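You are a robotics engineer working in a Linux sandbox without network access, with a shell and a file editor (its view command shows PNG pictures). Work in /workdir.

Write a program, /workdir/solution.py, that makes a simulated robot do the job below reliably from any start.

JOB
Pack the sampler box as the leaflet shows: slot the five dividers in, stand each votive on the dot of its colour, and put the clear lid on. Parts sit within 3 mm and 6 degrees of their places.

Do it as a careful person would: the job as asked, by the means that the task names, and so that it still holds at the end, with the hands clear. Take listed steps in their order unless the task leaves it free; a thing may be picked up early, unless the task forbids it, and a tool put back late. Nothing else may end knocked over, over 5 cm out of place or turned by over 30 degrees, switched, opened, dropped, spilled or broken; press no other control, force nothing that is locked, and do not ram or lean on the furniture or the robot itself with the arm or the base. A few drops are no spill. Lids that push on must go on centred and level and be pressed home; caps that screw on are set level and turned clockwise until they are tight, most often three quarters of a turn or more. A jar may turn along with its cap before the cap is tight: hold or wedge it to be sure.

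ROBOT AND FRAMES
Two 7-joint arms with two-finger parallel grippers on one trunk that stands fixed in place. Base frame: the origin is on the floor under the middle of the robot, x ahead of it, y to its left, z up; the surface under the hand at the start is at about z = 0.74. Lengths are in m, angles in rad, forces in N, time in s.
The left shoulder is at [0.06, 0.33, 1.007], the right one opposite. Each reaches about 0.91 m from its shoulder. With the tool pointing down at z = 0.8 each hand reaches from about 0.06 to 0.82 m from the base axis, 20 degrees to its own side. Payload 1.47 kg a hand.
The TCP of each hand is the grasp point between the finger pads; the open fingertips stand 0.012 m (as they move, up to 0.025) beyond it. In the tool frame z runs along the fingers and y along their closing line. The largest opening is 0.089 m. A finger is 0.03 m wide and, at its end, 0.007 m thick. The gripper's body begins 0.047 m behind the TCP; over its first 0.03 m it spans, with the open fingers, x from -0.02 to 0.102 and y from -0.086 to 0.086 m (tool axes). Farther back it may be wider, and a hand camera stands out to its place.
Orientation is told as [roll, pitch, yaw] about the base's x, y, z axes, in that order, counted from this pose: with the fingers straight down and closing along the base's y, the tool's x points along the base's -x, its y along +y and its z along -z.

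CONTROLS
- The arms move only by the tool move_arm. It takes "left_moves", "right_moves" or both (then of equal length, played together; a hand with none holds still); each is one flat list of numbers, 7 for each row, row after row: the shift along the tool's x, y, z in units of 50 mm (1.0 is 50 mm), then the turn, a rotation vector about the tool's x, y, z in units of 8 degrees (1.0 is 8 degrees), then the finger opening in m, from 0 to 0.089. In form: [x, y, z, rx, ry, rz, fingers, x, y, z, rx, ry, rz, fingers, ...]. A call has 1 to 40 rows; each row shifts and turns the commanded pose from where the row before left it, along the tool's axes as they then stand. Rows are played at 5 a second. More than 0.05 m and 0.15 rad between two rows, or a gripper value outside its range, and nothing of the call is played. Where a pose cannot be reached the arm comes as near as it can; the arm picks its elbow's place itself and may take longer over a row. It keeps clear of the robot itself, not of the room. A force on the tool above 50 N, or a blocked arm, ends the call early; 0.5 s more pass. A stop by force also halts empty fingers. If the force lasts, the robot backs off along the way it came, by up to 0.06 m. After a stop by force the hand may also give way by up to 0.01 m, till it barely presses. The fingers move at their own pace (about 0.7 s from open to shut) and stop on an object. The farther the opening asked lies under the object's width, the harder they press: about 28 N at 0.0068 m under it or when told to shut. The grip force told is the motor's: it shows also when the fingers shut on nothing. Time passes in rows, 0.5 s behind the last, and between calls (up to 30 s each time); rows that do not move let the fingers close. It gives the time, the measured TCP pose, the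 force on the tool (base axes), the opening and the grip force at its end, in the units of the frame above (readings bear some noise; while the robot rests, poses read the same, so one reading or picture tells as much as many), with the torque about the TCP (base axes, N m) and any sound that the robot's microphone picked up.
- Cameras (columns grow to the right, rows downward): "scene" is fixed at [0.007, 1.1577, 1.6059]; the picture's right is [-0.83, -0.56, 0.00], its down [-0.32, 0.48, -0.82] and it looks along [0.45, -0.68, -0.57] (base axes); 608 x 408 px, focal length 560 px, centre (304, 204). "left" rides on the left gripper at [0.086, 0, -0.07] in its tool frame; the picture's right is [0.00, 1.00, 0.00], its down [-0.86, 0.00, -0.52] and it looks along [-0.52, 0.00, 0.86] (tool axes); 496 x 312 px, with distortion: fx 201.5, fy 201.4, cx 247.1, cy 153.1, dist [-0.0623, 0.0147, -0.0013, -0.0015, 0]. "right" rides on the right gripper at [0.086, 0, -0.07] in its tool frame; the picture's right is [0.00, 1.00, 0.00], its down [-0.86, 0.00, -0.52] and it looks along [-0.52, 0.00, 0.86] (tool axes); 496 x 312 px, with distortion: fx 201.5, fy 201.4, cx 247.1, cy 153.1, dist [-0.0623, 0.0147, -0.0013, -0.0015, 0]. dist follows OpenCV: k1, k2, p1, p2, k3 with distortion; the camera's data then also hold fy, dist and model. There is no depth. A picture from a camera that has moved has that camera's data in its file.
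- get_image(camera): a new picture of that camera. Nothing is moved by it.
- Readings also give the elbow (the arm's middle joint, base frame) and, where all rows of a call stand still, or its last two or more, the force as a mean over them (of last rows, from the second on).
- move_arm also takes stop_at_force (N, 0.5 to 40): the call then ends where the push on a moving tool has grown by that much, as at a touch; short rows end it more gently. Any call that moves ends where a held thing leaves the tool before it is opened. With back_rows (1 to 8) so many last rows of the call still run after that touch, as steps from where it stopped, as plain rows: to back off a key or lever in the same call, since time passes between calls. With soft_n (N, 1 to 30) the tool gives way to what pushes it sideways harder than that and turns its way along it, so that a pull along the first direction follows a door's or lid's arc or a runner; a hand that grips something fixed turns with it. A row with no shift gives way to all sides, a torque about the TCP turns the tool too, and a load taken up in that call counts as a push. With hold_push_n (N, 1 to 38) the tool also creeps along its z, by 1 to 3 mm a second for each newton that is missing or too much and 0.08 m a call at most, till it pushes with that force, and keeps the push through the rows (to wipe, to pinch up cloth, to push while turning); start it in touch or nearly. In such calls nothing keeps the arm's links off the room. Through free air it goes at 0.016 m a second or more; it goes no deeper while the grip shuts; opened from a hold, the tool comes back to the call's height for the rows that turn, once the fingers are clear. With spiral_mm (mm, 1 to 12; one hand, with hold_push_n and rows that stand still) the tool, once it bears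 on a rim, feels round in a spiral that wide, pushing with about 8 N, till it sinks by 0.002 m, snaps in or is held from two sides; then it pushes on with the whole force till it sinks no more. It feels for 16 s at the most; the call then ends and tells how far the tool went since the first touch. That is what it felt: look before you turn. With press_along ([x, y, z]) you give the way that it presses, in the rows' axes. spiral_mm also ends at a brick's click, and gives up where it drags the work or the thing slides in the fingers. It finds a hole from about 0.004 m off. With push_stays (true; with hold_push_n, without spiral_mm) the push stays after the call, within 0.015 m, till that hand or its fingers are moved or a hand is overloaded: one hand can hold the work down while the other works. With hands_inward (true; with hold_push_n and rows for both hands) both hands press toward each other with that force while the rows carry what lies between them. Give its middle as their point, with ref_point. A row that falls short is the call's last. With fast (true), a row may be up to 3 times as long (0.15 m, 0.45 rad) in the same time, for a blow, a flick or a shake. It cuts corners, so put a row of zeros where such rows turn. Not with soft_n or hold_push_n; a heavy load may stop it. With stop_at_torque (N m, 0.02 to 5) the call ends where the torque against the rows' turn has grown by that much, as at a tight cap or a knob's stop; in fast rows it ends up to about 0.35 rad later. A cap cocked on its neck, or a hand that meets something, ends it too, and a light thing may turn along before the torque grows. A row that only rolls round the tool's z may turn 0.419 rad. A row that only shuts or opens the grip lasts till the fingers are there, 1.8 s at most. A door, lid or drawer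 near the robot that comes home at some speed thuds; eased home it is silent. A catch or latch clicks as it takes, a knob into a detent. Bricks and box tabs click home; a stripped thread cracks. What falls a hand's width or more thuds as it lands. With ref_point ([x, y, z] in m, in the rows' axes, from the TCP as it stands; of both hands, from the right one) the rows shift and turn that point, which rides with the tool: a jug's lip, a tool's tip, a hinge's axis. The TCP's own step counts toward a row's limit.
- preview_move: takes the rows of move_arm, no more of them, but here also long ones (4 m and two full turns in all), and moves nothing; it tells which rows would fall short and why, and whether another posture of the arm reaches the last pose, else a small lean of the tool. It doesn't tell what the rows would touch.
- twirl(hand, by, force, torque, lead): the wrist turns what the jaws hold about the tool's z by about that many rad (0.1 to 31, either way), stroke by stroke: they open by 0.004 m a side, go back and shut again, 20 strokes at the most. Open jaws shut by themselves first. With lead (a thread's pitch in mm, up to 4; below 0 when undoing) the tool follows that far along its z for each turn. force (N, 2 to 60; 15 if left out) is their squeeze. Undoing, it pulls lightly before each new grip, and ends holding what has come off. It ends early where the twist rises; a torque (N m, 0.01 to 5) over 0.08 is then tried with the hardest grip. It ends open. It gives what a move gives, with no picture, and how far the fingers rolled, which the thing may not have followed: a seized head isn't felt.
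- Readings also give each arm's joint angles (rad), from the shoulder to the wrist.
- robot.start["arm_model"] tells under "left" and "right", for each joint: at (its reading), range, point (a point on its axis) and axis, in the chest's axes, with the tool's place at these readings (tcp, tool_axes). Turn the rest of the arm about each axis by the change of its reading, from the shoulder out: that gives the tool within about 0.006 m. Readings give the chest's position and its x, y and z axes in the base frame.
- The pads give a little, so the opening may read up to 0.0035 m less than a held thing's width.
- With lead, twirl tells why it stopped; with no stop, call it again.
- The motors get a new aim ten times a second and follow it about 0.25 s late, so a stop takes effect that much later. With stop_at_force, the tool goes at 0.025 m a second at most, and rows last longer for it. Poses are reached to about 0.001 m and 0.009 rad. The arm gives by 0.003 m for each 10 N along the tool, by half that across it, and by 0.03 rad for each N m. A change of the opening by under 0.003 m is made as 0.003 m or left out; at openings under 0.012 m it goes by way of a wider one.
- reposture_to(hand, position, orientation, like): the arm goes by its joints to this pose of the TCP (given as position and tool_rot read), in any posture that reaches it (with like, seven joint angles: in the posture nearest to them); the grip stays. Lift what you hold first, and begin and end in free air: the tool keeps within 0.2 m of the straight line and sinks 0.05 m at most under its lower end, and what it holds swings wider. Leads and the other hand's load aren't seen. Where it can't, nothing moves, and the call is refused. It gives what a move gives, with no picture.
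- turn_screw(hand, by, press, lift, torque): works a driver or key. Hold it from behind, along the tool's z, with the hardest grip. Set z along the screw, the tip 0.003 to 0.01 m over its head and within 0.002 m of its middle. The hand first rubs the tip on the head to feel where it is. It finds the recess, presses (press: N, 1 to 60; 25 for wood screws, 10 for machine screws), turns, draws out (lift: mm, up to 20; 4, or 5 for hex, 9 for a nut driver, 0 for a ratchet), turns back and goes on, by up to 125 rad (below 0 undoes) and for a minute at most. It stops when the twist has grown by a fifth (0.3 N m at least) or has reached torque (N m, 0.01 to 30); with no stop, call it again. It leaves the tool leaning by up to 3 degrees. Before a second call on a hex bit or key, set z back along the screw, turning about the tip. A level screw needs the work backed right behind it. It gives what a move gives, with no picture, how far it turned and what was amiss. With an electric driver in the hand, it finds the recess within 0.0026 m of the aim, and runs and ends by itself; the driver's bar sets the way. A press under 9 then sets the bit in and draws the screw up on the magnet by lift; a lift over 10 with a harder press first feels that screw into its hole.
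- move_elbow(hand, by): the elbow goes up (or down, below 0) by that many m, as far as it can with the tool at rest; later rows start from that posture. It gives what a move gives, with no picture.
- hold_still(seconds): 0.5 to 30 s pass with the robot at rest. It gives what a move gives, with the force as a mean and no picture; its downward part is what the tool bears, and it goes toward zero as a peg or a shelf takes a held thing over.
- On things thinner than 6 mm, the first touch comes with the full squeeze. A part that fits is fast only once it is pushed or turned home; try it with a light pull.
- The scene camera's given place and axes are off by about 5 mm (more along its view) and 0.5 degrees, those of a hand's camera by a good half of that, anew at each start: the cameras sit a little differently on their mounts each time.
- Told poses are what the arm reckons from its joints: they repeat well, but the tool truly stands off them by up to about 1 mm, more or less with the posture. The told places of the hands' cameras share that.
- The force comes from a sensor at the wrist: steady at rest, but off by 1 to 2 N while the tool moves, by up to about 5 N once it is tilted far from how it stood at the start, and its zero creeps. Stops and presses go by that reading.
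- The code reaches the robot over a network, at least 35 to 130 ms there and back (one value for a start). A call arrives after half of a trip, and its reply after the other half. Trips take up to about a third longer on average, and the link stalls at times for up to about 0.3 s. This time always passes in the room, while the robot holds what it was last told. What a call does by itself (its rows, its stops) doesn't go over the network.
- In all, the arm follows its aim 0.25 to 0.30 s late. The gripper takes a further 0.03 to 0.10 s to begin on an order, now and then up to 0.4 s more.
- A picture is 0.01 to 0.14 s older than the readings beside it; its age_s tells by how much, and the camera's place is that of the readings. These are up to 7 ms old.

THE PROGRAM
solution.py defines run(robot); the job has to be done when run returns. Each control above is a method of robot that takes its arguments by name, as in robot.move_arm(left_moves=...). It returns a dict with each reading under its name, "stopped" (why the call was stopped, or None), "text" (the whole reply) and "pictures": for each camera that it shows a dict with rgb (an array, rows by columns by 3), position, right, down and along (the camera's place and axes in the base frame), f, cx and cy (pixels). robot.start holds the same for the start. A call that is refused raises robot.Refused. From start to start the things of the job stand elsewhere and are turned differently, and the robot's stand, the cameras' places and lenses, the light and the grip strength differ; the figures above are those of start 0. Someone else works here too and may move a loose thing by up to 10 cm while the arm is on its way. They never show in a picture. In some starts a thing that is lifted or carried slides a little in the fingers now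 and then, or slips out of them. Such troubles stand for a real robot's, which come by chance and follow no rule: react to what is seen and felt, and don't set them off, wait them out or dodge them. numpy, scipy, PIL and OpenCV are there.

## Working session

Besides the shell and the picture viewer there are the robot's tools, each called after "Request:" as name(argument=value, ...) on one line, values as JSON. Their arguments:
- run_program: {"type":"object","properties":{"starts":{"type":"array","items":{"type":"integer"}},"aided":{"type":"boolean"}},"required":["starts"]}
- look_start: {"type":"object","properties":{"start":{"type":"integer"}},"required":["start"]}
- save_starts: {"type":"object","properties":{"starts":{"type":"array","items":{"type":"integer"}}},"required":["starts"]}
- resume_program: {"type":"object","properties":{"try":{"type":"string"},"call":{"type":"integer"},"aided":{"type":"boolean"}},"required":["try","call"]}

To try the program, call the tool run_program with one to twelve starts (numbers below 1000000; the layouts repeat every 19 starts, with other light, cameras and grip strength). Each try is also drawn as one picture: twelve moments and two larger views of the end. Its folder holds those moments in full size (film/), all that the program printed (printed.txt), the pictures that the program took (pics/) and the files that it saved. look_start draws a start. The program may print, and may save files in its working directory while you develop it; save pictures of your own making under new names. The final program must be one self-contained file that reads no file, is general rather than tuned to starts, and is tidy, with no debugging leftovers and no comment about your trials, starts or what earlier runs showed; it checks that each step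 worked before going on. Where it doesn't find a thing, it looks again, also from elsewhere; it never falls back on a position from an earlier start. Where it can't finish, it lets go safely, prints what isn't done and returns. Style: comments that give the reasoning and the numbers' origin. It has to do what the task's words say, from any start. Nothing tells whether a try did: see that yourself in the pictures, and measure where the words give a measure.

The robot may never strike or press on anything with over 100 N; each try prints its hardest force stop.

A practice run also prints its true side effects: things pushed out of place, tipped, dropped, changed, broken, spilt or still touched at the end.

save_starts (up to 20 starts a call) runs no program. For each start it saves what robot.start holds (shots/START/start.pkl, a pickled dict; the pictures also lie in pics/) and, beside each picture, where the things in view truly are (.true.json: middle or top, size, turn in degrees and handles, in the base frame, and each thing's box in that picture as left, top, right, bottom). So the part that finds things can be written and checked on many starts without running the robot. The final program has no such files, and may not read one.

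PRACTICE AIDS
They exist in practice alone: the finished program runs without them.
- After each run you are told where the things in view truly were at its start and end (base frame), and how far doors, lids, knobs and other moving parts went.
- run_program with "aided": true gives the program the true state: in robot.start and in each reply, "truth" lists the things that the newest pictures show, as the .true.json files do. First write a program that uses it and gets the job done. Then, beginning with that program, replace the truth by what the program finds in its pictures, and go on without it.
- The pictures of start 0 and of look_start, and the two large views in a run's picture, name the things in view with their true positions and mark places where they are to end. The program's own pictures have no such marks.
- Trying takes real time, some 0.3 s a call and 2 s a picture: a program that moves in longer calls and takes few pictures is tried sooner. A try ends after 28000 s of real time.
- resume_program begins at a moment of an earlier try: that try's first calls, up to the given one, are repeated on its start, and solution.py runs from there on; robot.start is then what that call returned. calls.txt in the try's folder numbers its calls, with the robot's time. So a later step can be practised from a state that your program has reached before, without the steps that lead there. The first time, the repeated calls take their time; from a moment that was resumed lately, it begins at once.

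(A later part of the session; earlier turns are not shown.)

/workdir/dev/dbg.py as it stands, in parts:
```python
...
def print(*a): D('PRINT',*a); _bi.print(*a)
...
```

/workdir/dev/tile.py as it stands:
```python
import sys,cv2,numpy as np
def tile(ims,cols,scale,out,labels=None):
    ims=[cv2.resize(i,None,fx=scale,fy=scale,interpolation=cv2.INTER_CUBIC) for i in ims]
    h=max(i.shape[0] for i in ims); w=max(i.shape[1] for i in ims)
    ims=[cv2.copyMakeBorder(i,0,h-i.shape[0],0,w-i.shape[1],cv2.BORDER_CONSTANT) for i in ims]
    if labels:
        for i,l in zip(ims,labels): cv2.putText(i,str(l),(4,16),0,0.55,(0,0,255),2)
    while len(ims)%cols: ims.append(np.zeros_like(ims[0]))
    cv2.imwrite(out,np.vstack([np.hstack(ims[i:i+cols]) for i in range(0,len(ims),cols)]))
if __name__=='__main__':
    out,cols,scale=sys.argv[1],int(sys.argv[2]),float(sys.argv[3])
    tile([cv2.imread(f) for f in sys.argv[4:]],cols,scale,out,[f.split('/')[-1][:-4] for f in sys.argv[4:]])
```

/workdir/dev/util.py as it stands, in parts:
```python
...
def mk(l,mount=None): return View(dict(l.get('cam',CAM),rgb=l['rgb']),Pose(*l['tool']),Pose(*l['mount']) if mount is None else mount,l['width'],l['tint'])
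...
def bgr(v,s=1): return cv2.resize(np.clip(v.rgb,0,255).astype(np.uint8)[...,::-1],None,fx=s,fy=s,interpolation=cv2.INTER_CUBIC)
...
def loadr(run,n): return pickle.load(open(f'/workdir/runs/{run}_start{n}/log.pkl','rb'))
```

```bash
cd /workdir/dev; sed -n 330,540p parts/70_job.py; cat dbg.py; cat test_ddrop.py; cat lg.sh sm.sh el.sh r.sh; cat fake.py util.py
```

```text
            raise Trouble("the votive met something on the way down")

    def set_votive_in(self, index):
        """True if the held votive could be stood in its cell."""
        arm = self.use(self.carrier)
        hold = arm.load.hold
        for look in range(3):
            gap, tool = self.best_pose(arm, hold, self.on_dot(index), Room(self.obstacles(), BOARD, NARROW))
            D('place gap %.1f' % (gap * 1e3))
            if gap < LEAST_GAP * 0.7:
                return False
            self.travel(arm, tool.shifted(UP * (OVER_ALL - FLOOR)))
            if look < 2:
                view, hold = self.see_held_votive(arm)
                self.find_box(view, [hold.moved(view.tool).hull()])
        self.lower(arm, tool)
        self.let_go(arm, NARROW, 0.085)
        self.votives.append(self.on_dot(index))
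        view = arm.look()
        self.find_box(view)
        self.check_votive([view], index, self.votives.pop(), 0.0018)
        return True

    def set_votive_aside(self):
        arm = self.use(self.carrier)
        self.spots = self.spots or self.bare_spots(arm)
        standing, lying = (self.set_down_poses(arm, arm.load.hold, lying) for lying in (False, True))
        votive, tool = next(itertools.chain(standing, lying), (None, None))
        if not votive:
            raise Trouble("there is no place to set the votive down")
        D('aside', V(votive))
        self.travel(arm, arm.lifted(tool))
        _, hold = self.see_held_votive(arm)
        tool = self.best_pose(arm, hold, votive, self.room_at(votive, ROOMY))[1] or tool
        self.travel(arm, tool.shifted(0.03 * UP))
        self.lower(arm, tool)
        self.let_go(arm, ROOMY, 0.06)
        self.votives.append(votive)

    def check_votive(self, views, index, guess, tolerance):
        """Count the cell as filled if its votive stands on the dot, else the votive as loose."""
        self.filled.pop(index, None)
        votive, fit = fit_top([in_front(view, guess, self.votives) for view in views], guess)
        off = np.linalg.norm(votive.middle - self.on_dot(index).middle)
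        D('check', index, V(votive.moved(self.box.inverse())), F(fit), 'off %.1f' % (off * 1e3))
        votive.sure = fit.support > 0.55
        if votive.sure and off < tolerance:
            self.filled[index] = votive.moved(self.box.inverse())
        else:
            self.votives.append(votive)

    def review_box(self):
        """Measure all packed votives again, from two sides."""
        views, hidden = [], [knob_hull(self.lid)] if self.closed else []
        for view in self.close_views(self.box @ (FLOOR * UP), 0.25, (-1.2, 1.2)):
            self.find_box(view, hidden)
            views.append(view.without(hidden))
        if not views:
            raise Trouble("the box is out of the arm's reach")
        for index, votive in list(self.filled.items()):
            self.check_votive(views, index, votive.moved(self.box), 0.0028 if self.closed else 0.0023)
        self.reviewed = True

    def stand_votive(self, index):
        """A far or toppled votive is first set down on the table, and then taken anew."""
        self.reviewed = False
        if not self.carrier:
            self.take_votive(index)
        if self.carrier.load.hold.colour != CELLS[index][1] or not self.set_votive_in(index):
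            self.set_votive_aside()

    # ---- the lid
    def take_lid(self):
        self.find_lid()
        self.lid_home = self.lid_home or self.lid
        room = Room(self.obstacles(but=self.lid), BOARD, 0.04)
        plans = []
        tilts, spins = np.radians([0, 8, 16, 24]), np.radians(np.arange(0, 360, 10))
        for arm, tilt, spin in itertools.product(self.arms, tilts, spins):
            top, axis = pinch(tilt, pinch_depth(tilt, 0.019))
            hold = Pose(top - KNOB_HIGH * axis, axes_along(axis) @ turn_z(spin))
            grasp, seat = self.lid @ hold.inverse(), self.lid_seat(arm, hold) @ hold.inverse()
            if all(arm.reaches(pose) and arm.reaches(pose.shifted(0.08 * UP)) and room.gap(pose) > 0.003
                   for pose in (grasp, seat)):
                cost = 10 * tilt + abs(np.cos(spin)) + 0.3 * (abs(arm.twist(grasp)) + abs(arm.twist(seat)))
                plans.append((cost, arm, hold))
        if not plans:
            raise Trouble("the lid is out of reach")
        _, arm, hold = min(plans, key=lambda plan: plan[0])
        self.use(arm).opening = 0.04
        self.travel(arm, (self.lid @ hold.inverse()).shifted(0.07 * UP))
        lid, fit = fit_lid([arm.look()], self.lid, [0.003, 0.003, 0.0005, 1e-6, 1e-6, 0.02], (4, 3, 2))
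        D('lid before', P(lid), F(fit), 'hold', P(hold))
        if fit.support < 0.45:
            raise Trouble("the lid is no longer where it was")
        self.closed = False
        self.take(arm, lid @ hold.inverse(), Load(hold, lid_hull(hold), (0.018, 0.028), LID_HAZE), 0.03)

    def lid_seat(self, arm, hold):
        return arm.handier(self.box @ Pose((LEDGE + LID_HIGH) * UP), hold)

    def put_lid_on(self):
        if not self.carrier:
            self.take_lid()
            if self.in_box(self.lid.p, 0.1) and self.lid.p[2] > LEDGE + LID_HIGH - 0.005:
                self.reviewed = False     # it lay on the box, so it may have struck the votives
                return
        arm = self.use(self.carrier)
        hold = arm.load.hold
        self.travel(arm, (self.lid_seat(arm, hold) @ hold.inverse()).shifted(UP * (OVER_ALL - LEDGE)))
        for look in range(7):
            arm.check_load()
            view = arm.look()
            held, fit = fit_held_lid(view, arm.load.hold)
            hold = view.tool.inverse() @ held
            self.find_box(view, [knob_hull(held)])
            seat = self.lid_seat(arm, hold)
            corners = lid_hull(seat.inverse() @ held) - lid_hull(Pose())
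            D('held lid', P(hold), F(fit), 'rel', P(seat.inverse() @ held))
            if look and np.abs(corners[::2, :2]).max() < 0.0008:
                break
            arm.move((seat @ hold.inverse()).shifted(UP * (RIM - LEDGE + 0.005)), step=0.012)
        tool = seat @ hold.inverse()
        arm.feel(arm.aim.at_height(tool.p[2] - 0.012), 10, 0.003)
        arm.check_load()
        D('lid down', P(tool.inverse() @ arm.pose), arm.reading[arm.side + '_force'], arm.reading[arm.side + '_wrist_torque'])
        if not -0.004 < arm.pose.p[2] - tool.p[2] < 0.005:
            raise Trouble("the lid did not go down over the rim")
        self.lid = seat
        self.let_go(arm, 0.04, 0.07)
        view = arm.look(LID_HAZE)
        self.find_box(view, [knob_hull(seat)])
        lid, fit = fit_lid([view], seat, [0.002, 0.002, 0.002, 0.02, 0.02, 0.02])
        D('lid on', P(self.lid_seat(arm, hold).inverse() @ lid), F(fit))
        if fit.support < 0.4 or np.abs(lid_hull(lid) - lid_hull(self.lid_seat(arm, hold))).max() > 0.005:
            raise Trouble("the lid does not sit on the box")
        self.closed, self.reviewed = True, False

    def take_lid_off(self):
        if not self.carrier:
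            self.take_lid()
        arm = self.carrier
        self.lid = arm.handier(self.lid_home, arm.load.hold)
        arm.load.taken_at = self.lid @ arm.load.hold.inverse()
        self.put_back(arm)

    # ---- all in order
    def survey(self):
        for view in itertools.islice(self.wide_views([self.left]), 3):
            self.note_votives(view, Chart(*WHOLE_TABLE, 0.0025))
        self.surveyed = True

    def next_step(self):
        """The leaflet's first step that is still open, as (what it does, method, arguments)."""
        for arm in self.arms:
            if arm.mount is TOLD_MOUNT:
                return f"measure the {arm.side} camera", self.calibrate, [arm]
            if not self.surveyed:
                return "look for the votives", self.survey, []
        for index in sorted(set(range(len(SLOTS))) - self.slotted):
            return f"slot in divider {index + 1}", self.slot_divider, [index]
        empty = sorted(set(range(len(CELLS))) - set(self.filled))
        if self.lid_in_hand and not self.reviewed or self.closed and empty:
            return "take the lid off again", self.take_lid_off, []
        if empty:
            index = empty[0]
            return f"stand votive {index + 1} ({CELLS[index][1]}) on its dot", self.stand_votive, [index]
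        if not self.reviewed:
            return "check the packed box", self.review_box, []
        return None if self.closed else ("put the lid on", self.put_lid_on, [])

    def work(self):
        """Take step after step. Gives the step that could not be done, if any."""
        for arm in self.arms:
            with contextlib.suppress(Trouble):
                arm.reposture(self.parking(arm))
        tries = collections.Counter()
        while step := self.next_step():
            name, method, arguments = step
            tries[name] += 1
            if tries[name] > MOST_TRIES:
                return name
            try:
                method(*arguments)
            except Trouble as trouble:
                print(f"{name}: {trouble}")
                with contextlib.suppress(Trouble):    # the next try begins by rising as well
                    self.recover()
        return None

    def leave(self):
        """Put back what is still held, and take the hands away."""
        for _ in range(MOST_TROUBLES):
            try:
                if self.carrier:
                    self.put_back(self.carrier)
                return self.park(self.working or self.left)
            except Trouble as trouble:
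                print(f"take the hands away: {trouble}")


def run(robot):
    job = Job(robot)
    failed = job.work()
    job.leave()
    if failed:
        print(f"Not finished: could not {failed}. Dividers in: {len(job.slotted)} of {len(SLOTS)}; "
              f"votives on their dots: {len(job.filled)} of {len(CELLS)}; "
              f"lid {'on' if job.closed else 'not on'}.")
    else:
        print("The box is packed and closed.")


# ---- DEBUG
import pickle as _pk, time as _time, builtins as _bi
_LOG=[]
_OUT=open('dbg.txt','w')
def D(*a): _bi.print(*a,file=_OUT,flush=True)
def print(*a): D('PRINT',*a); _bi.print(*a)
_LAST={}
class _Spy:
    def __init__(s,r): s._r=r
    def __getattr__(s,n): return getattr(s._r,n)
    def get_image(s,**k):
        r=s._r.get_image(**k); _LAST['r']=r; return r
_look=Arm.look
def _dlook(self,*a,**k):
    v=_look(self,*a,**k)
    import inspect
    tag='/'.join(f.function for f in inspect.stack()[1:4])
    pic=_LAST['r']['pictures'][self.side]
    _LOG.append(dict(tag=tag,side=self.side,rgb=v.rgb.astype(np.uint8),cam={k:pic[k] for k in ('f','fy','cx','cy','dist') if k in pic},tool=(v.tool.p,v.tool.R),mount=(self.mount.p,self.mount.R),width=self.width,tint=self.tint,t=self.reading['time_s'],truth=_LAST['r'].get('truth')))
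    D('  [pic %d %s %s t=%.0f cpu=%.0f]'%(len(_LOG)-1,self.side,tag,self.reading['time_s'],_time.process_time()))
    return v
Arm.look=_dlook
_play=Arm.play
def _dplay(self,poses,**o):
    s=_play(self,poses,**o); r=self.reading
    m=poses[-1].step_to(self.pose)
    D('  mv %s n=%d t=%.1f p=%s miss=%s %s F=%s w=%.4f/%.0f el=%s q=%s as=%.2f %s %s'%(self.side[0],len(poses),r['time_s'],np.round(self.pose.p*1e3,1).tolist(),np.round(m[:3]*1e3,1).tolist(),np.round(np.degrees(m[3:]),1).tolist(),r[self.side+'_force'],self.width,r[self.side+'_grip_force'],np.round(r[self.side+'_elbow'],2).tolist(),np.round(r[self.side+'_joint angles'],1).tolist(),self.elbow_aside(),(s or '')[:150],[l for l in r['text'].split('\n') if 'sound' in l or 'heard' in l] or ''))
    return s
Arm.play=_dplay
def P(pose): return '(%.1f %.1f %.1f | %.2f %.2f %.2f)'%(*pose.p*1e3,*np.degrees(Rotation.from_matrix(pose.R).as_euler('xyz')))
def F(fit): return 'sup %.2f n %d'%(fit.support,fit.count)
def V(v): return '%s(%.1f %.1f %.1f | %.2f %.2f %.2f)%s'%(v.colour,*v.middle*1e3,*v.axis,'!'*bool(v.sure))
_run=run
def run(robot):
    t=_time.process_time()
    try: _run(_Spy(robot))
    except Exception:
        import traceback; D(traceback.format_exc()); _bi.print(traceback.format_exc()[-400:])
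    finally:
        _pk.dump(_LOG,open('log.pkl','wb')); D('cpu',_time.process_time()-t)


def _work(self):
    for arm in self.arms:
        arm.reposture(self.parking(arm))
    self.calibrate(self.right)
    rng=np.random.default_rng(int(abs(self.box.p[0]*self.box.p[1])*1e8))
    for index in (0,2,3):
        try:
            self.take_divider(index)
        except Trouble as t:
            D('trouble',t); self.recover(); continue
        arm=self.carrier
        at=arm.load.taken_at
        arm.move(arm.aim.shifted(UP*rng.uniform(0.0,0.03)))
        way=heading(rng.uniform(0,6.28))*rng.uniform(0.002,0.012)
        arm.opening=0.02
        arm.play([arm.aim.shifted(way*k) for k in (0.3,1,2,2)])
        arm.load=None
        self.dividers=[]
        arm.move(arm.aim.shifted(0.05*UP))
        self.view_of(arm,[0.62,-0.27,TABLE],0.37,-1.57)
        across=wrap(arm.twist(at)+np.pi/2,np.pi)
        for v in self.close_views(at.p-0.02*UP,0.24,(across,across-np.sign(across)*2.2,-np.sign(across)*-1.57)):
            pass
        D('TRUTH',len(_LOG)-1,[(x['name'][0],x['centre'],x['yaw'],x['tilt']) for x in _LAST['r']['truth'] if 'divider' in x['name'] and (x['tilt']>2 or x['centre'][2]>0.763)])
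    return None
Job.work=_work
#!/bin/bash
# lg.sh run start [from-regex]: the filtered debug log
grep -v '  mv\|\[pic\|^votive\|^divider\|^box\|^place' /workdir/runs/$1_start$2/dbg.txt | sed -n "/${3:-.}/,\$p" | sed 's/doubt \[[^]]*\]//' | cut -c1-${W:-150}
#!/bin/bash
# sm.sh run: one short summary for each start of a run
for d in /workdir/runs/$1_start*; do echo "== $(basename $d) $(grep -c '\[pic' $d/dbg.txt) pics $(grep '^cpu' $d/dbg.txt | cut -c1-8)"; grep '^PRINT\|^LOST\|Error' $d/dbg.txt | sed 's/^PRINT //; s/; the commanded pose.*//; s/stopped in row [0-9]* ([a-z ]*): //' | cut -c1-${W:-120} | uniq -c | sed 's/^ *1 /  /; s/^   */  /' | head -${N:-8}; done
#!/bin/bash
# el.sh run: elbow statistics
for d in /workdir/runs/$1_start*; do f=$d/dbg.txt; echo "$(basename $d) raises $(grep -c '  elbow' $f) R min y $(grep -h '  mv r' $f | grep -o 'el=\[[^]]*\]' | awk -F, '{print $2}' | sort -n | head -3 | xargs) aside R $(grep -h '  mv r' $f | grep -o 'as=[0-9.]*' | sort | tail -2 | xargs) L $(grep -h '  mv l' $f | grep -o 'as=[0-9.]*' | sort | tail -2 | xargs) L max y $(grep -h '  mv l' $f | grep -o 'el=\[[^]]*\]' | awk -F, '{print $2}' | sort -n | tail -1)"; done
#!/bin/bash
# run a scratch script given on stdin inside dev/
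cd /workdir/dev; cat > _s$$.py; OMP_NUM_THREADS=1 OPENBLAS_NUM_THREADS=1 python3 _s$$.py "$@"; rm -f _s$$.py
from t3 import *
class FakeRobot:
    def __init__(s,n=0):
        s.start=pickle.load(open(sorted(glob.glob('/workdir/shots/*/start.pkl'))[n],'rb'))
def job(n=0):
    j=Job(FakeRobot(n))
    for a in j.arms: a.aim=j.parking(a)
    return j
import sys,glob,pickle,json; sys.path.insert(0,'/workdir/dev')
from lib import *
from tile import tile
np.set_printoptions(suppress=True,linewidth=200,precision=4)
CAM=dict(f=201.5,fy=201.4,cx=247.1,cy=153.1,dist=[-0.0623,0.0147,-0.0013,-0.0015,0])
def rundir(run): return sorted(glob.glob(f'/workdir/runs/{run}*'))[0]
def load(run): return pickle.load(open(rundir(run)+'/log.pkl','rb'))
def mk(l,mount=None): return View(dict(l.get('cam',CAM),rgb=l['rgb']),Pose(*l['tool']),Pose(*l['mount']) if mount is None else mount,l['width'],l['tint'])
def P(pose): return '(%.1f %.1f %.1f | %.2f %.2f %.2f)'%(*pose.p*1e3,*np.degrees(Rotation.from_matrix(pose.R).as_euler('xyz')))
def F(fit): return 'sup %.2f n %d'%(fit.support,fit.count)
def bgr(v,s=1): return cv2.resize(np.clip(v.rgb,0,255).astype(np.uint8)[...,::-1],None,fx=s,fy=s,interpolation=cv2.INTER_CUBIC)
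def dots(im,v,pts,s,col=(0,0,255),r=1):
    for u in v.project(np.asarray(pts).reshape(-1,3)): cv2.circle(im,tuple(np.clip(np.round((u+.5)*s-.5),-999,9999).astype(int).tolist()),r,col,-1)
    return im
def ortho(v,frame,w,h,res):
    a,b=np.meshgrid((np.arange(int(w/res))+.5)*res-w/2,(np.arange(int(h/res))+.5)*res-h/2)
    return np.clip(v.sample(v.rgb,v.project(frame@np.dstack([a,-b,0*a])),cv2.INTER_CUBIC),0,255).astype(np.uint8)[...,::-1].copy()
NOM=Pose([0.0863,0,-0.0698],Rotation.from_euler('zyx',[90,-31.15,0],degrees=True).as_matrix())
def old(l,m):
    cam=camera_pose(l['pic']); return View(l['pic'],cam@NOM.inverse(),NOM.nudged(m),0.089,np.ones(3))
def loads(n,pre=('009','010','011')):
    for p in pre:
        g=glob.glob(f'/workdir/runs/{p}_start{n}/log.pkl')
        if g: return pickle.load(open(g[0],'rb'))
def V(v): return '%s(%.1f %.1f %.1f | %.2f %.2f %.2f)%s'%(v.colour,*v.middle*1e3,*v.axis,'!'*bool(v.sure))
import lib
lib.P,lib.F,lib.V=P,F,V
lib.D=lambda *a:None
def loadr(run,n): return pickle.load(open(f'/workdir/runs/{run}_start{n}/log.pkl','rb'))
```

```bash
cd /workdir/runs; for f in 0{1[4-9],2[0-46-8]}_start*/dbg.txt; do grep -H -B1 '^LOST' $f | grep -v '^--' | cut -c1-150; done | sed 's/\/dbg.txt//' | head -60; ls /workdir/runs/027_start104 /workdir/runs/027_start104/pics | head -30; cat /workdir/dev/ed.py
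```

```text
016_start3-  mv r n=2 t=1275.1 p=[480.4, -422.4, 1020.0] miss=[0.1, 0.1, 0.2] [0.0, 0.0, 0.0] F=[0.5, 0.4, -0.6] w=0.0000/21 el=[0.07, -0.32, 
016_start3:LOST (480.4 -422.4 1020.0 | 179.89 0.06 40.48)
017_start1-  mv r n=2 t=143.8 p=[621.2, -318.6, 848.6] miss=[0.2, -0.1, 0.0] [0.0, 0.0, 0.0] F=[-0.1, 0.0, 0.1] w=0.0000/23 el=[0.23, -0.29, 1
017_start1:LOST (621.2 -318.6 848.6 | -179.71 -9.11 -91.88)
017_start4-  mv l n=2 t=568.6 p=[734.9, 478.5, 840.9] miss=[0.1, -0.1, -0.0] [-0.0, -0.1, -0.0] F=[0.0, -0.1, 0.6] w=0.0000/20 el=[0.32, 0.39,
017_start4:LOST (734.9 478.5 840.9 | 179.89 0.11 11.38)
019_start1-  mv r n=2 t=116.4 p=[590.4, -318.1, 833.1] miss=[-0.1, 0.1, 0.5] [-0.1, -0.0, 0.0] F=[-0.1, -0.1, -0.2] w=0.0000/23 el=[0.21, -0.2
019_start1:LOST (590.4 -318.1 833.1 | -179.89 -9.05 -91.48)
019_start1-  mv l n=2 t=469.3 p=[576.9, 271.9, 857.1] miss=[-0.1, 0.1, -0.1] [0.0, 0.0, 0.0] F=[-0.3, 0.1, 0.5] w=0.0000/22 el=[0.2, 0.35, 1.2
019_start1:LOST (576.9 271.9 857.1 | 179.89 -0.06 -6.62)
019_start2-  mv r n=2 t=187.0 p=[543.0, -320.8, 847.3] miss=[0.0, -0.0, -0.1] [-0.1, 0.0, -0.0] F=[0.1, -0.3, 0.5] w=0.0000/22 el=[0.17, -0.31
019_start2:LOST (543.0 -320.8 847.3 | 180.00 -9.22 -89.70)
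019_start2-  mv r n=2 t=199.4 p=[573.7, -320.6, 847.9] miss=[-0.0, 0.1, 0.2] [-0.1, 0.0, -0.0] F=[0.0, -0.3, 0.7] w=0.0000/22 el=[0.2, -0.31, 
019_start2:LOST (573.7 -320.6 847.9 | 180.00 -9.22 -89.70)
019_start3-  mv l n=2 t=494.8 p=[583.5, 332.3, 850.6] miss=[0.0, 0.0, 0.0] [-0.0, -0.1, 0.0] F=[-0.1, -0.2, 0.0] w=0.0000/22 el=[0.2, 0.36, 1.
019_start3:LOST (583.5 332.3 850.6 | -179.94 0.00 -0.66)
019_start5-  mv l n=2 t=455.0 p=[559.6, 285.9, 865.5] miss=[-0.1, 0.0, 0.2] [0.0, -0.1, -0.0] F=[0.1, -0.2, 0.4] w=0.0000/16 el=[0.18, 0.35, 1
019_start5:LOST (559.6 285.9 865.5 | 179.89 0.11 -6.39)
021_start16-  mv l n=2 t=279.2 p=[710.3, -24.4, 877.0] miss=[-0.1, -0.1, 0.1] [0.0, 0.0, -0.1] F=[0.6, 1.0, 1.0] w=0.0000/24 el=[0.31, 0.27, 1
021_start16:LOST (710.3 -24.4 877.0 | 179.89 -19.82 -36.07)
022_start20-  mv r n=2 t=271.6 p=[359.0, 175.8, 830.4] miss=[0.1, 0.1, -0.1] [-0.1, -0.0, -0.1] F=[0.1, 0.2, -0.8] w=0.0000/22 el=[0.17, -0.21
022_start20:LOST (359.0 175.8 830.4 | -175.59 38.10 -146.88)
024_start22-  mv r n=2 t=105.7 p=[587.9, -370.4, 838.5] miss=[0.0, 0.1, 0.5] [-0.1, 0.0, -0.0] F=[0.0, -0.1, 0.0] w=0.0000/22 el=[0.21, -0.31,
024_start22:LOST (587.9 -370.4 838.5 | -179.89 -9.22 -89.99)
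024_start59-  mv r n=2 t=103.8 p=[637.8, -319.4, 827.2] miss=[0.1, 0.0, 0.0] [0.0, -0.1, 0.0] F=[0.3, -0.3, -0.1] w=0.0000/23 el=[0.25, -0.28,
024_start59:LOST (637.8 -319.4 827.2 | 180.00 -9.11 -89.70)
027_start104-  mv r n=2 t=107.7 p=[588.6, -354.7, 841.6] miss=[0.0, 0.0, 0.0] [-0.1, 0.1, -0.0] F=[-0.3, -0.1, 0.1] w=0.0000/20 el=[0.22, -0.3
027_start104:LOST (588.6 -354.7 841.6 | -179.89 -9.28 -101.79)
027_start104-  mv r n=2 t=169.0 p=[587.1, -348.7, 874.9] miss=[0.3, 0.0, 0.0] [0.0, 0.0, 0.0] F=[-0.2, 0.3, 0.1] w=0.0000/21 el=[0.2, -0.32, 1
027_start104:LOST (587.1 -348.7 874.9 | 179.94 -8.88 -100.07)
027_start111-  mv r n=2 t=107.6 p=[638.3, -369.9, 835.5] miss=[0.1, 0.1, 0.1] [-0.1, -0.0, -0.0] F=[-0.1, -0.1, 0.2] w=0.0000/23 el=[0.25, -0.
027_start111:LOST (638.3 -369.9 835.5 | 179.89 -9.22 -90.10)
027_start113-  mv r n=2 t=601.8 p=[396.5, 27.1, 852.0] miss=[-0.6, -0.1, -0.1] [-0.1, 0.0, 0.0] F=[0.2, 0.2, -0.2] w=0.0000/23 el=[0.14, -0.28
027_start113:LOST (396.5 27.1 852.0 | 179.66 -9.91 44.90)
028_start0-  mv r n=2 t=106.1 p=[495.3, -174.3, 844.5] miss=[0.1, 0.1, 0.1] [0.1, -0.0, 0.0] F=[-0.2, 0.1, -0.1] w=0.0000/21 el=[0.15, -0.31, 
028_start0:LOST (495.3 -174.3 844.5 | 180.00 -8.82 89.47)
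/workdir/runs/027_start104:
calls.txt
dbg.txt
film
film.png
log.pkl
pics
printed.txt
solution.py

/workdir/runs/027_start104/pics:
000_left.json
000_left.png
000_right.json
000_right.png
000_scene.json
000_scene.png
005_left.json
005_left.png
009_left.json
009_left.png
012_left.json
012_left.png
016_left.json
016_left.png
019_left.json
019_left.png
024_left.json
024_left.png
026_left.json
class Ed:
    def __init__(s,p): s.p='/workdir/dev/parts/'+p if '/' not in p else p; s.s=open(s.p).read()
    def rep(s,a,b,cnt=1):
        assert s.s.count(a)==cnt,(a,s.s.count(a)); s.s=s.s.replace(a,b); s.save(); return s
    def between(s,a,b,new):
        i=s.s.index(a); j=s.s.index(b,i) if b else len(s.s); s.s=s.s[:i]+new+s.s[j:]; s.save(); return s
    def save(s): open(s.p,'w').write(s.s)
```

```bash
cd /workdir/dev; ./r.sh <<'E'
from util import *
L=loadr('027',104)
print([(i,l['tag'][:30]) for i,l in enumerate(L)][26:38])
cv2.imwrite('/workdir/v/flat.png',np.vstack([np.hstack([bgr(mk(L[i]),1.3) for i in (29,30)]),np.hstack([bgr(mk(L[i]),1.3) for i in (31,32)])]))
print(L[31]['truth'][:1])
E
grep -n 'LOST' -B6 /workdir/runs/027_start104/dbg.txt | cut -c1-170 | tail -12; grep -n '' /workdir/runs/027_start104/calls.txt | sed -n '70,100p' | cut -c1-100
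```

```text
[(26, 'view_of/<genexpr>/<genexpr>'), (27, 'take_divider/slot_divider/work'), (28, 'view_of/<genexpr>/wide_views'), (29, 'view_of/<genexpr>/wide_views'), (30, 'view_of/<genexpr>/<genexpr>'), (31, 'view_of/<genexpr>/<genexpr>'), (32, 'view_of/<genexpr>/wide_views'), (33, 'view_of/<genexpr>/<genexpr>'), (34, 'view_of/<genexpr>/<genexpr>'), (35, 'view_of/<genexpr>/wide_views'), (36, 'view_of/<genexpr>/<genexpr>'), (37, 'view_of/<genexpr>/<genexpr>')]
[{'name': 'sampler box', 'centre': [0.579, -0.055, 0.757], 'size': [0.232, 0.18, 0.035], 'yaw': 164.0, 'tilt': 0, 'foot_top_z': [0.74, 0.775]}]
77-  mv r n=7 t=106.7 p=[588.6, -354.7, 841.6] miss=[-0.7, 0.4, 6.1] [0.2, 0.1, 0.1] F=[-0.6, -0.4, -0.2] w=0.0000/21 el=[0.22, -0.3, 1.26] q=[0.3, 0.4, -0.3, 1.9, -0.0, 
78-PRINT slot in divider 1: the right arm: stopped in row 6 (right hand): the held thing left the tool; the commanded pose is now the measured one
79-  mv r n=2 t=107.7 p=[588.6, -354.7, 841.6] miss=[0.0, 0.0, 0.0] [-0.1, 0.1, -0.0] F=[-0.3, -0.1, 0.1] w=0.0000/20 el=[0.22, -0.3, 1.26] q=[0.3, 0.4, -0.3, 1.9, -0.0, 
80:LOST (588.6 -354.7 841.6 | -179.89 -9.28 -101.79)
--
131-  mv r n=10 t=163.3 p=[586.9, -353.9, 787.4] miss=[0.3, 0.2, 0.3] [-0.0, 0.1, 0.2] F=[-0.5, 0.4, 0.3] w=0.0076/0 el=[0.24, -0.31, 1.25] q=[0.1, 0.5, -0.2, 2.0, -0.1, 
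132-  mv r n=2 t=164.5 p=[587.3, -354.1, 787.7] miss=[0.4, -0.3, -0.1] [0.2, 0.1, 0.2] F=[1.2, -0.1, 0.4] w=0.0028/23 el=[0.24, -0.31, 1.25] q=[0.1, 0.5, -0.2, 2.0, -0.1,
133-  mv r n=8 t=166.7 p=[587.3, -353.6, 847.6] miss=[-0.1, -0.1, 0.1] [-0.1, -0.3, -0.3] F=[-0.7, 0.5, -0.2] w=0.0028/23 el=[0.21, -0.32, 1.26] q=[0.2, 0.4, -0.2, 1.9, -
134-  mv r n=22 t=167.9 p=[587.2, -348.4, 874.9] miss=[98.8, 253.0, -31.2] [-13.2, -0.3, 82.8] F=[-0.2, 0.5, 0.4] w=0.0000/22 el=[0.2, -0.32, 1.27] q=[0.2, 0.3, -0.2, 1.9
135-PRINT slot in divider 2: the right arm: stopped in row 4 (right hand): the held thing left the tool; the commanded pose is now the measured one
136-  mv r n=2 t=169.0 p=[587.1, -348.7, 874.9] miss=[0.3, 0.0, 0.0] [0.0, 0.0, 0.0] F=[-0.2, 0.3, 0.1] w=0.0000/21 el=[0.2, -0.32, 1.27] q=[0.2, 0.3, -0.2, 1.9, -0.1, 0.
137:LOST (587.1 -348.7 874.9 | 179.94 -8.88 -100.07)
70:70 144.8 s move_arm
71:71 144.8 s get_image
72:72 152.5 s move_arm
73:73 152.6 s get_image
74:74 155.4 s move_arm
75:75 155.5 s get_image
76:76 159.3 s move_arm
77:77 159.4 s get_image
78:78 160.7 s move_arm
79:79 163.3 s move_arm
80:80 164.5 s move_arm
81:81 166.7 s move_arm
82:82 167.9 s move_arm
83:83 169.0 s move_arm
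84:84 170.0 s move_arm
85:85 178.2 s move_arm
86:86 178.3 s get_image
87:87 185.9 s move_arm
88:88 186.0 s get_image
89:89 188.9 s move_arm
90:90 189.0 s get_image
91:91 195.9 s move_arm
92:92 196.0 s get_image
93:93 200.4 s move_arm
94:94 200.5 s get_image
95:95 205.3 s move_arm
96:96 205.4 s get_image
97:97 212.6 s move_arm
98:98 212.7 s get_image
99:99 216.8 s move_arm
100:100 216.9 s get_image
```

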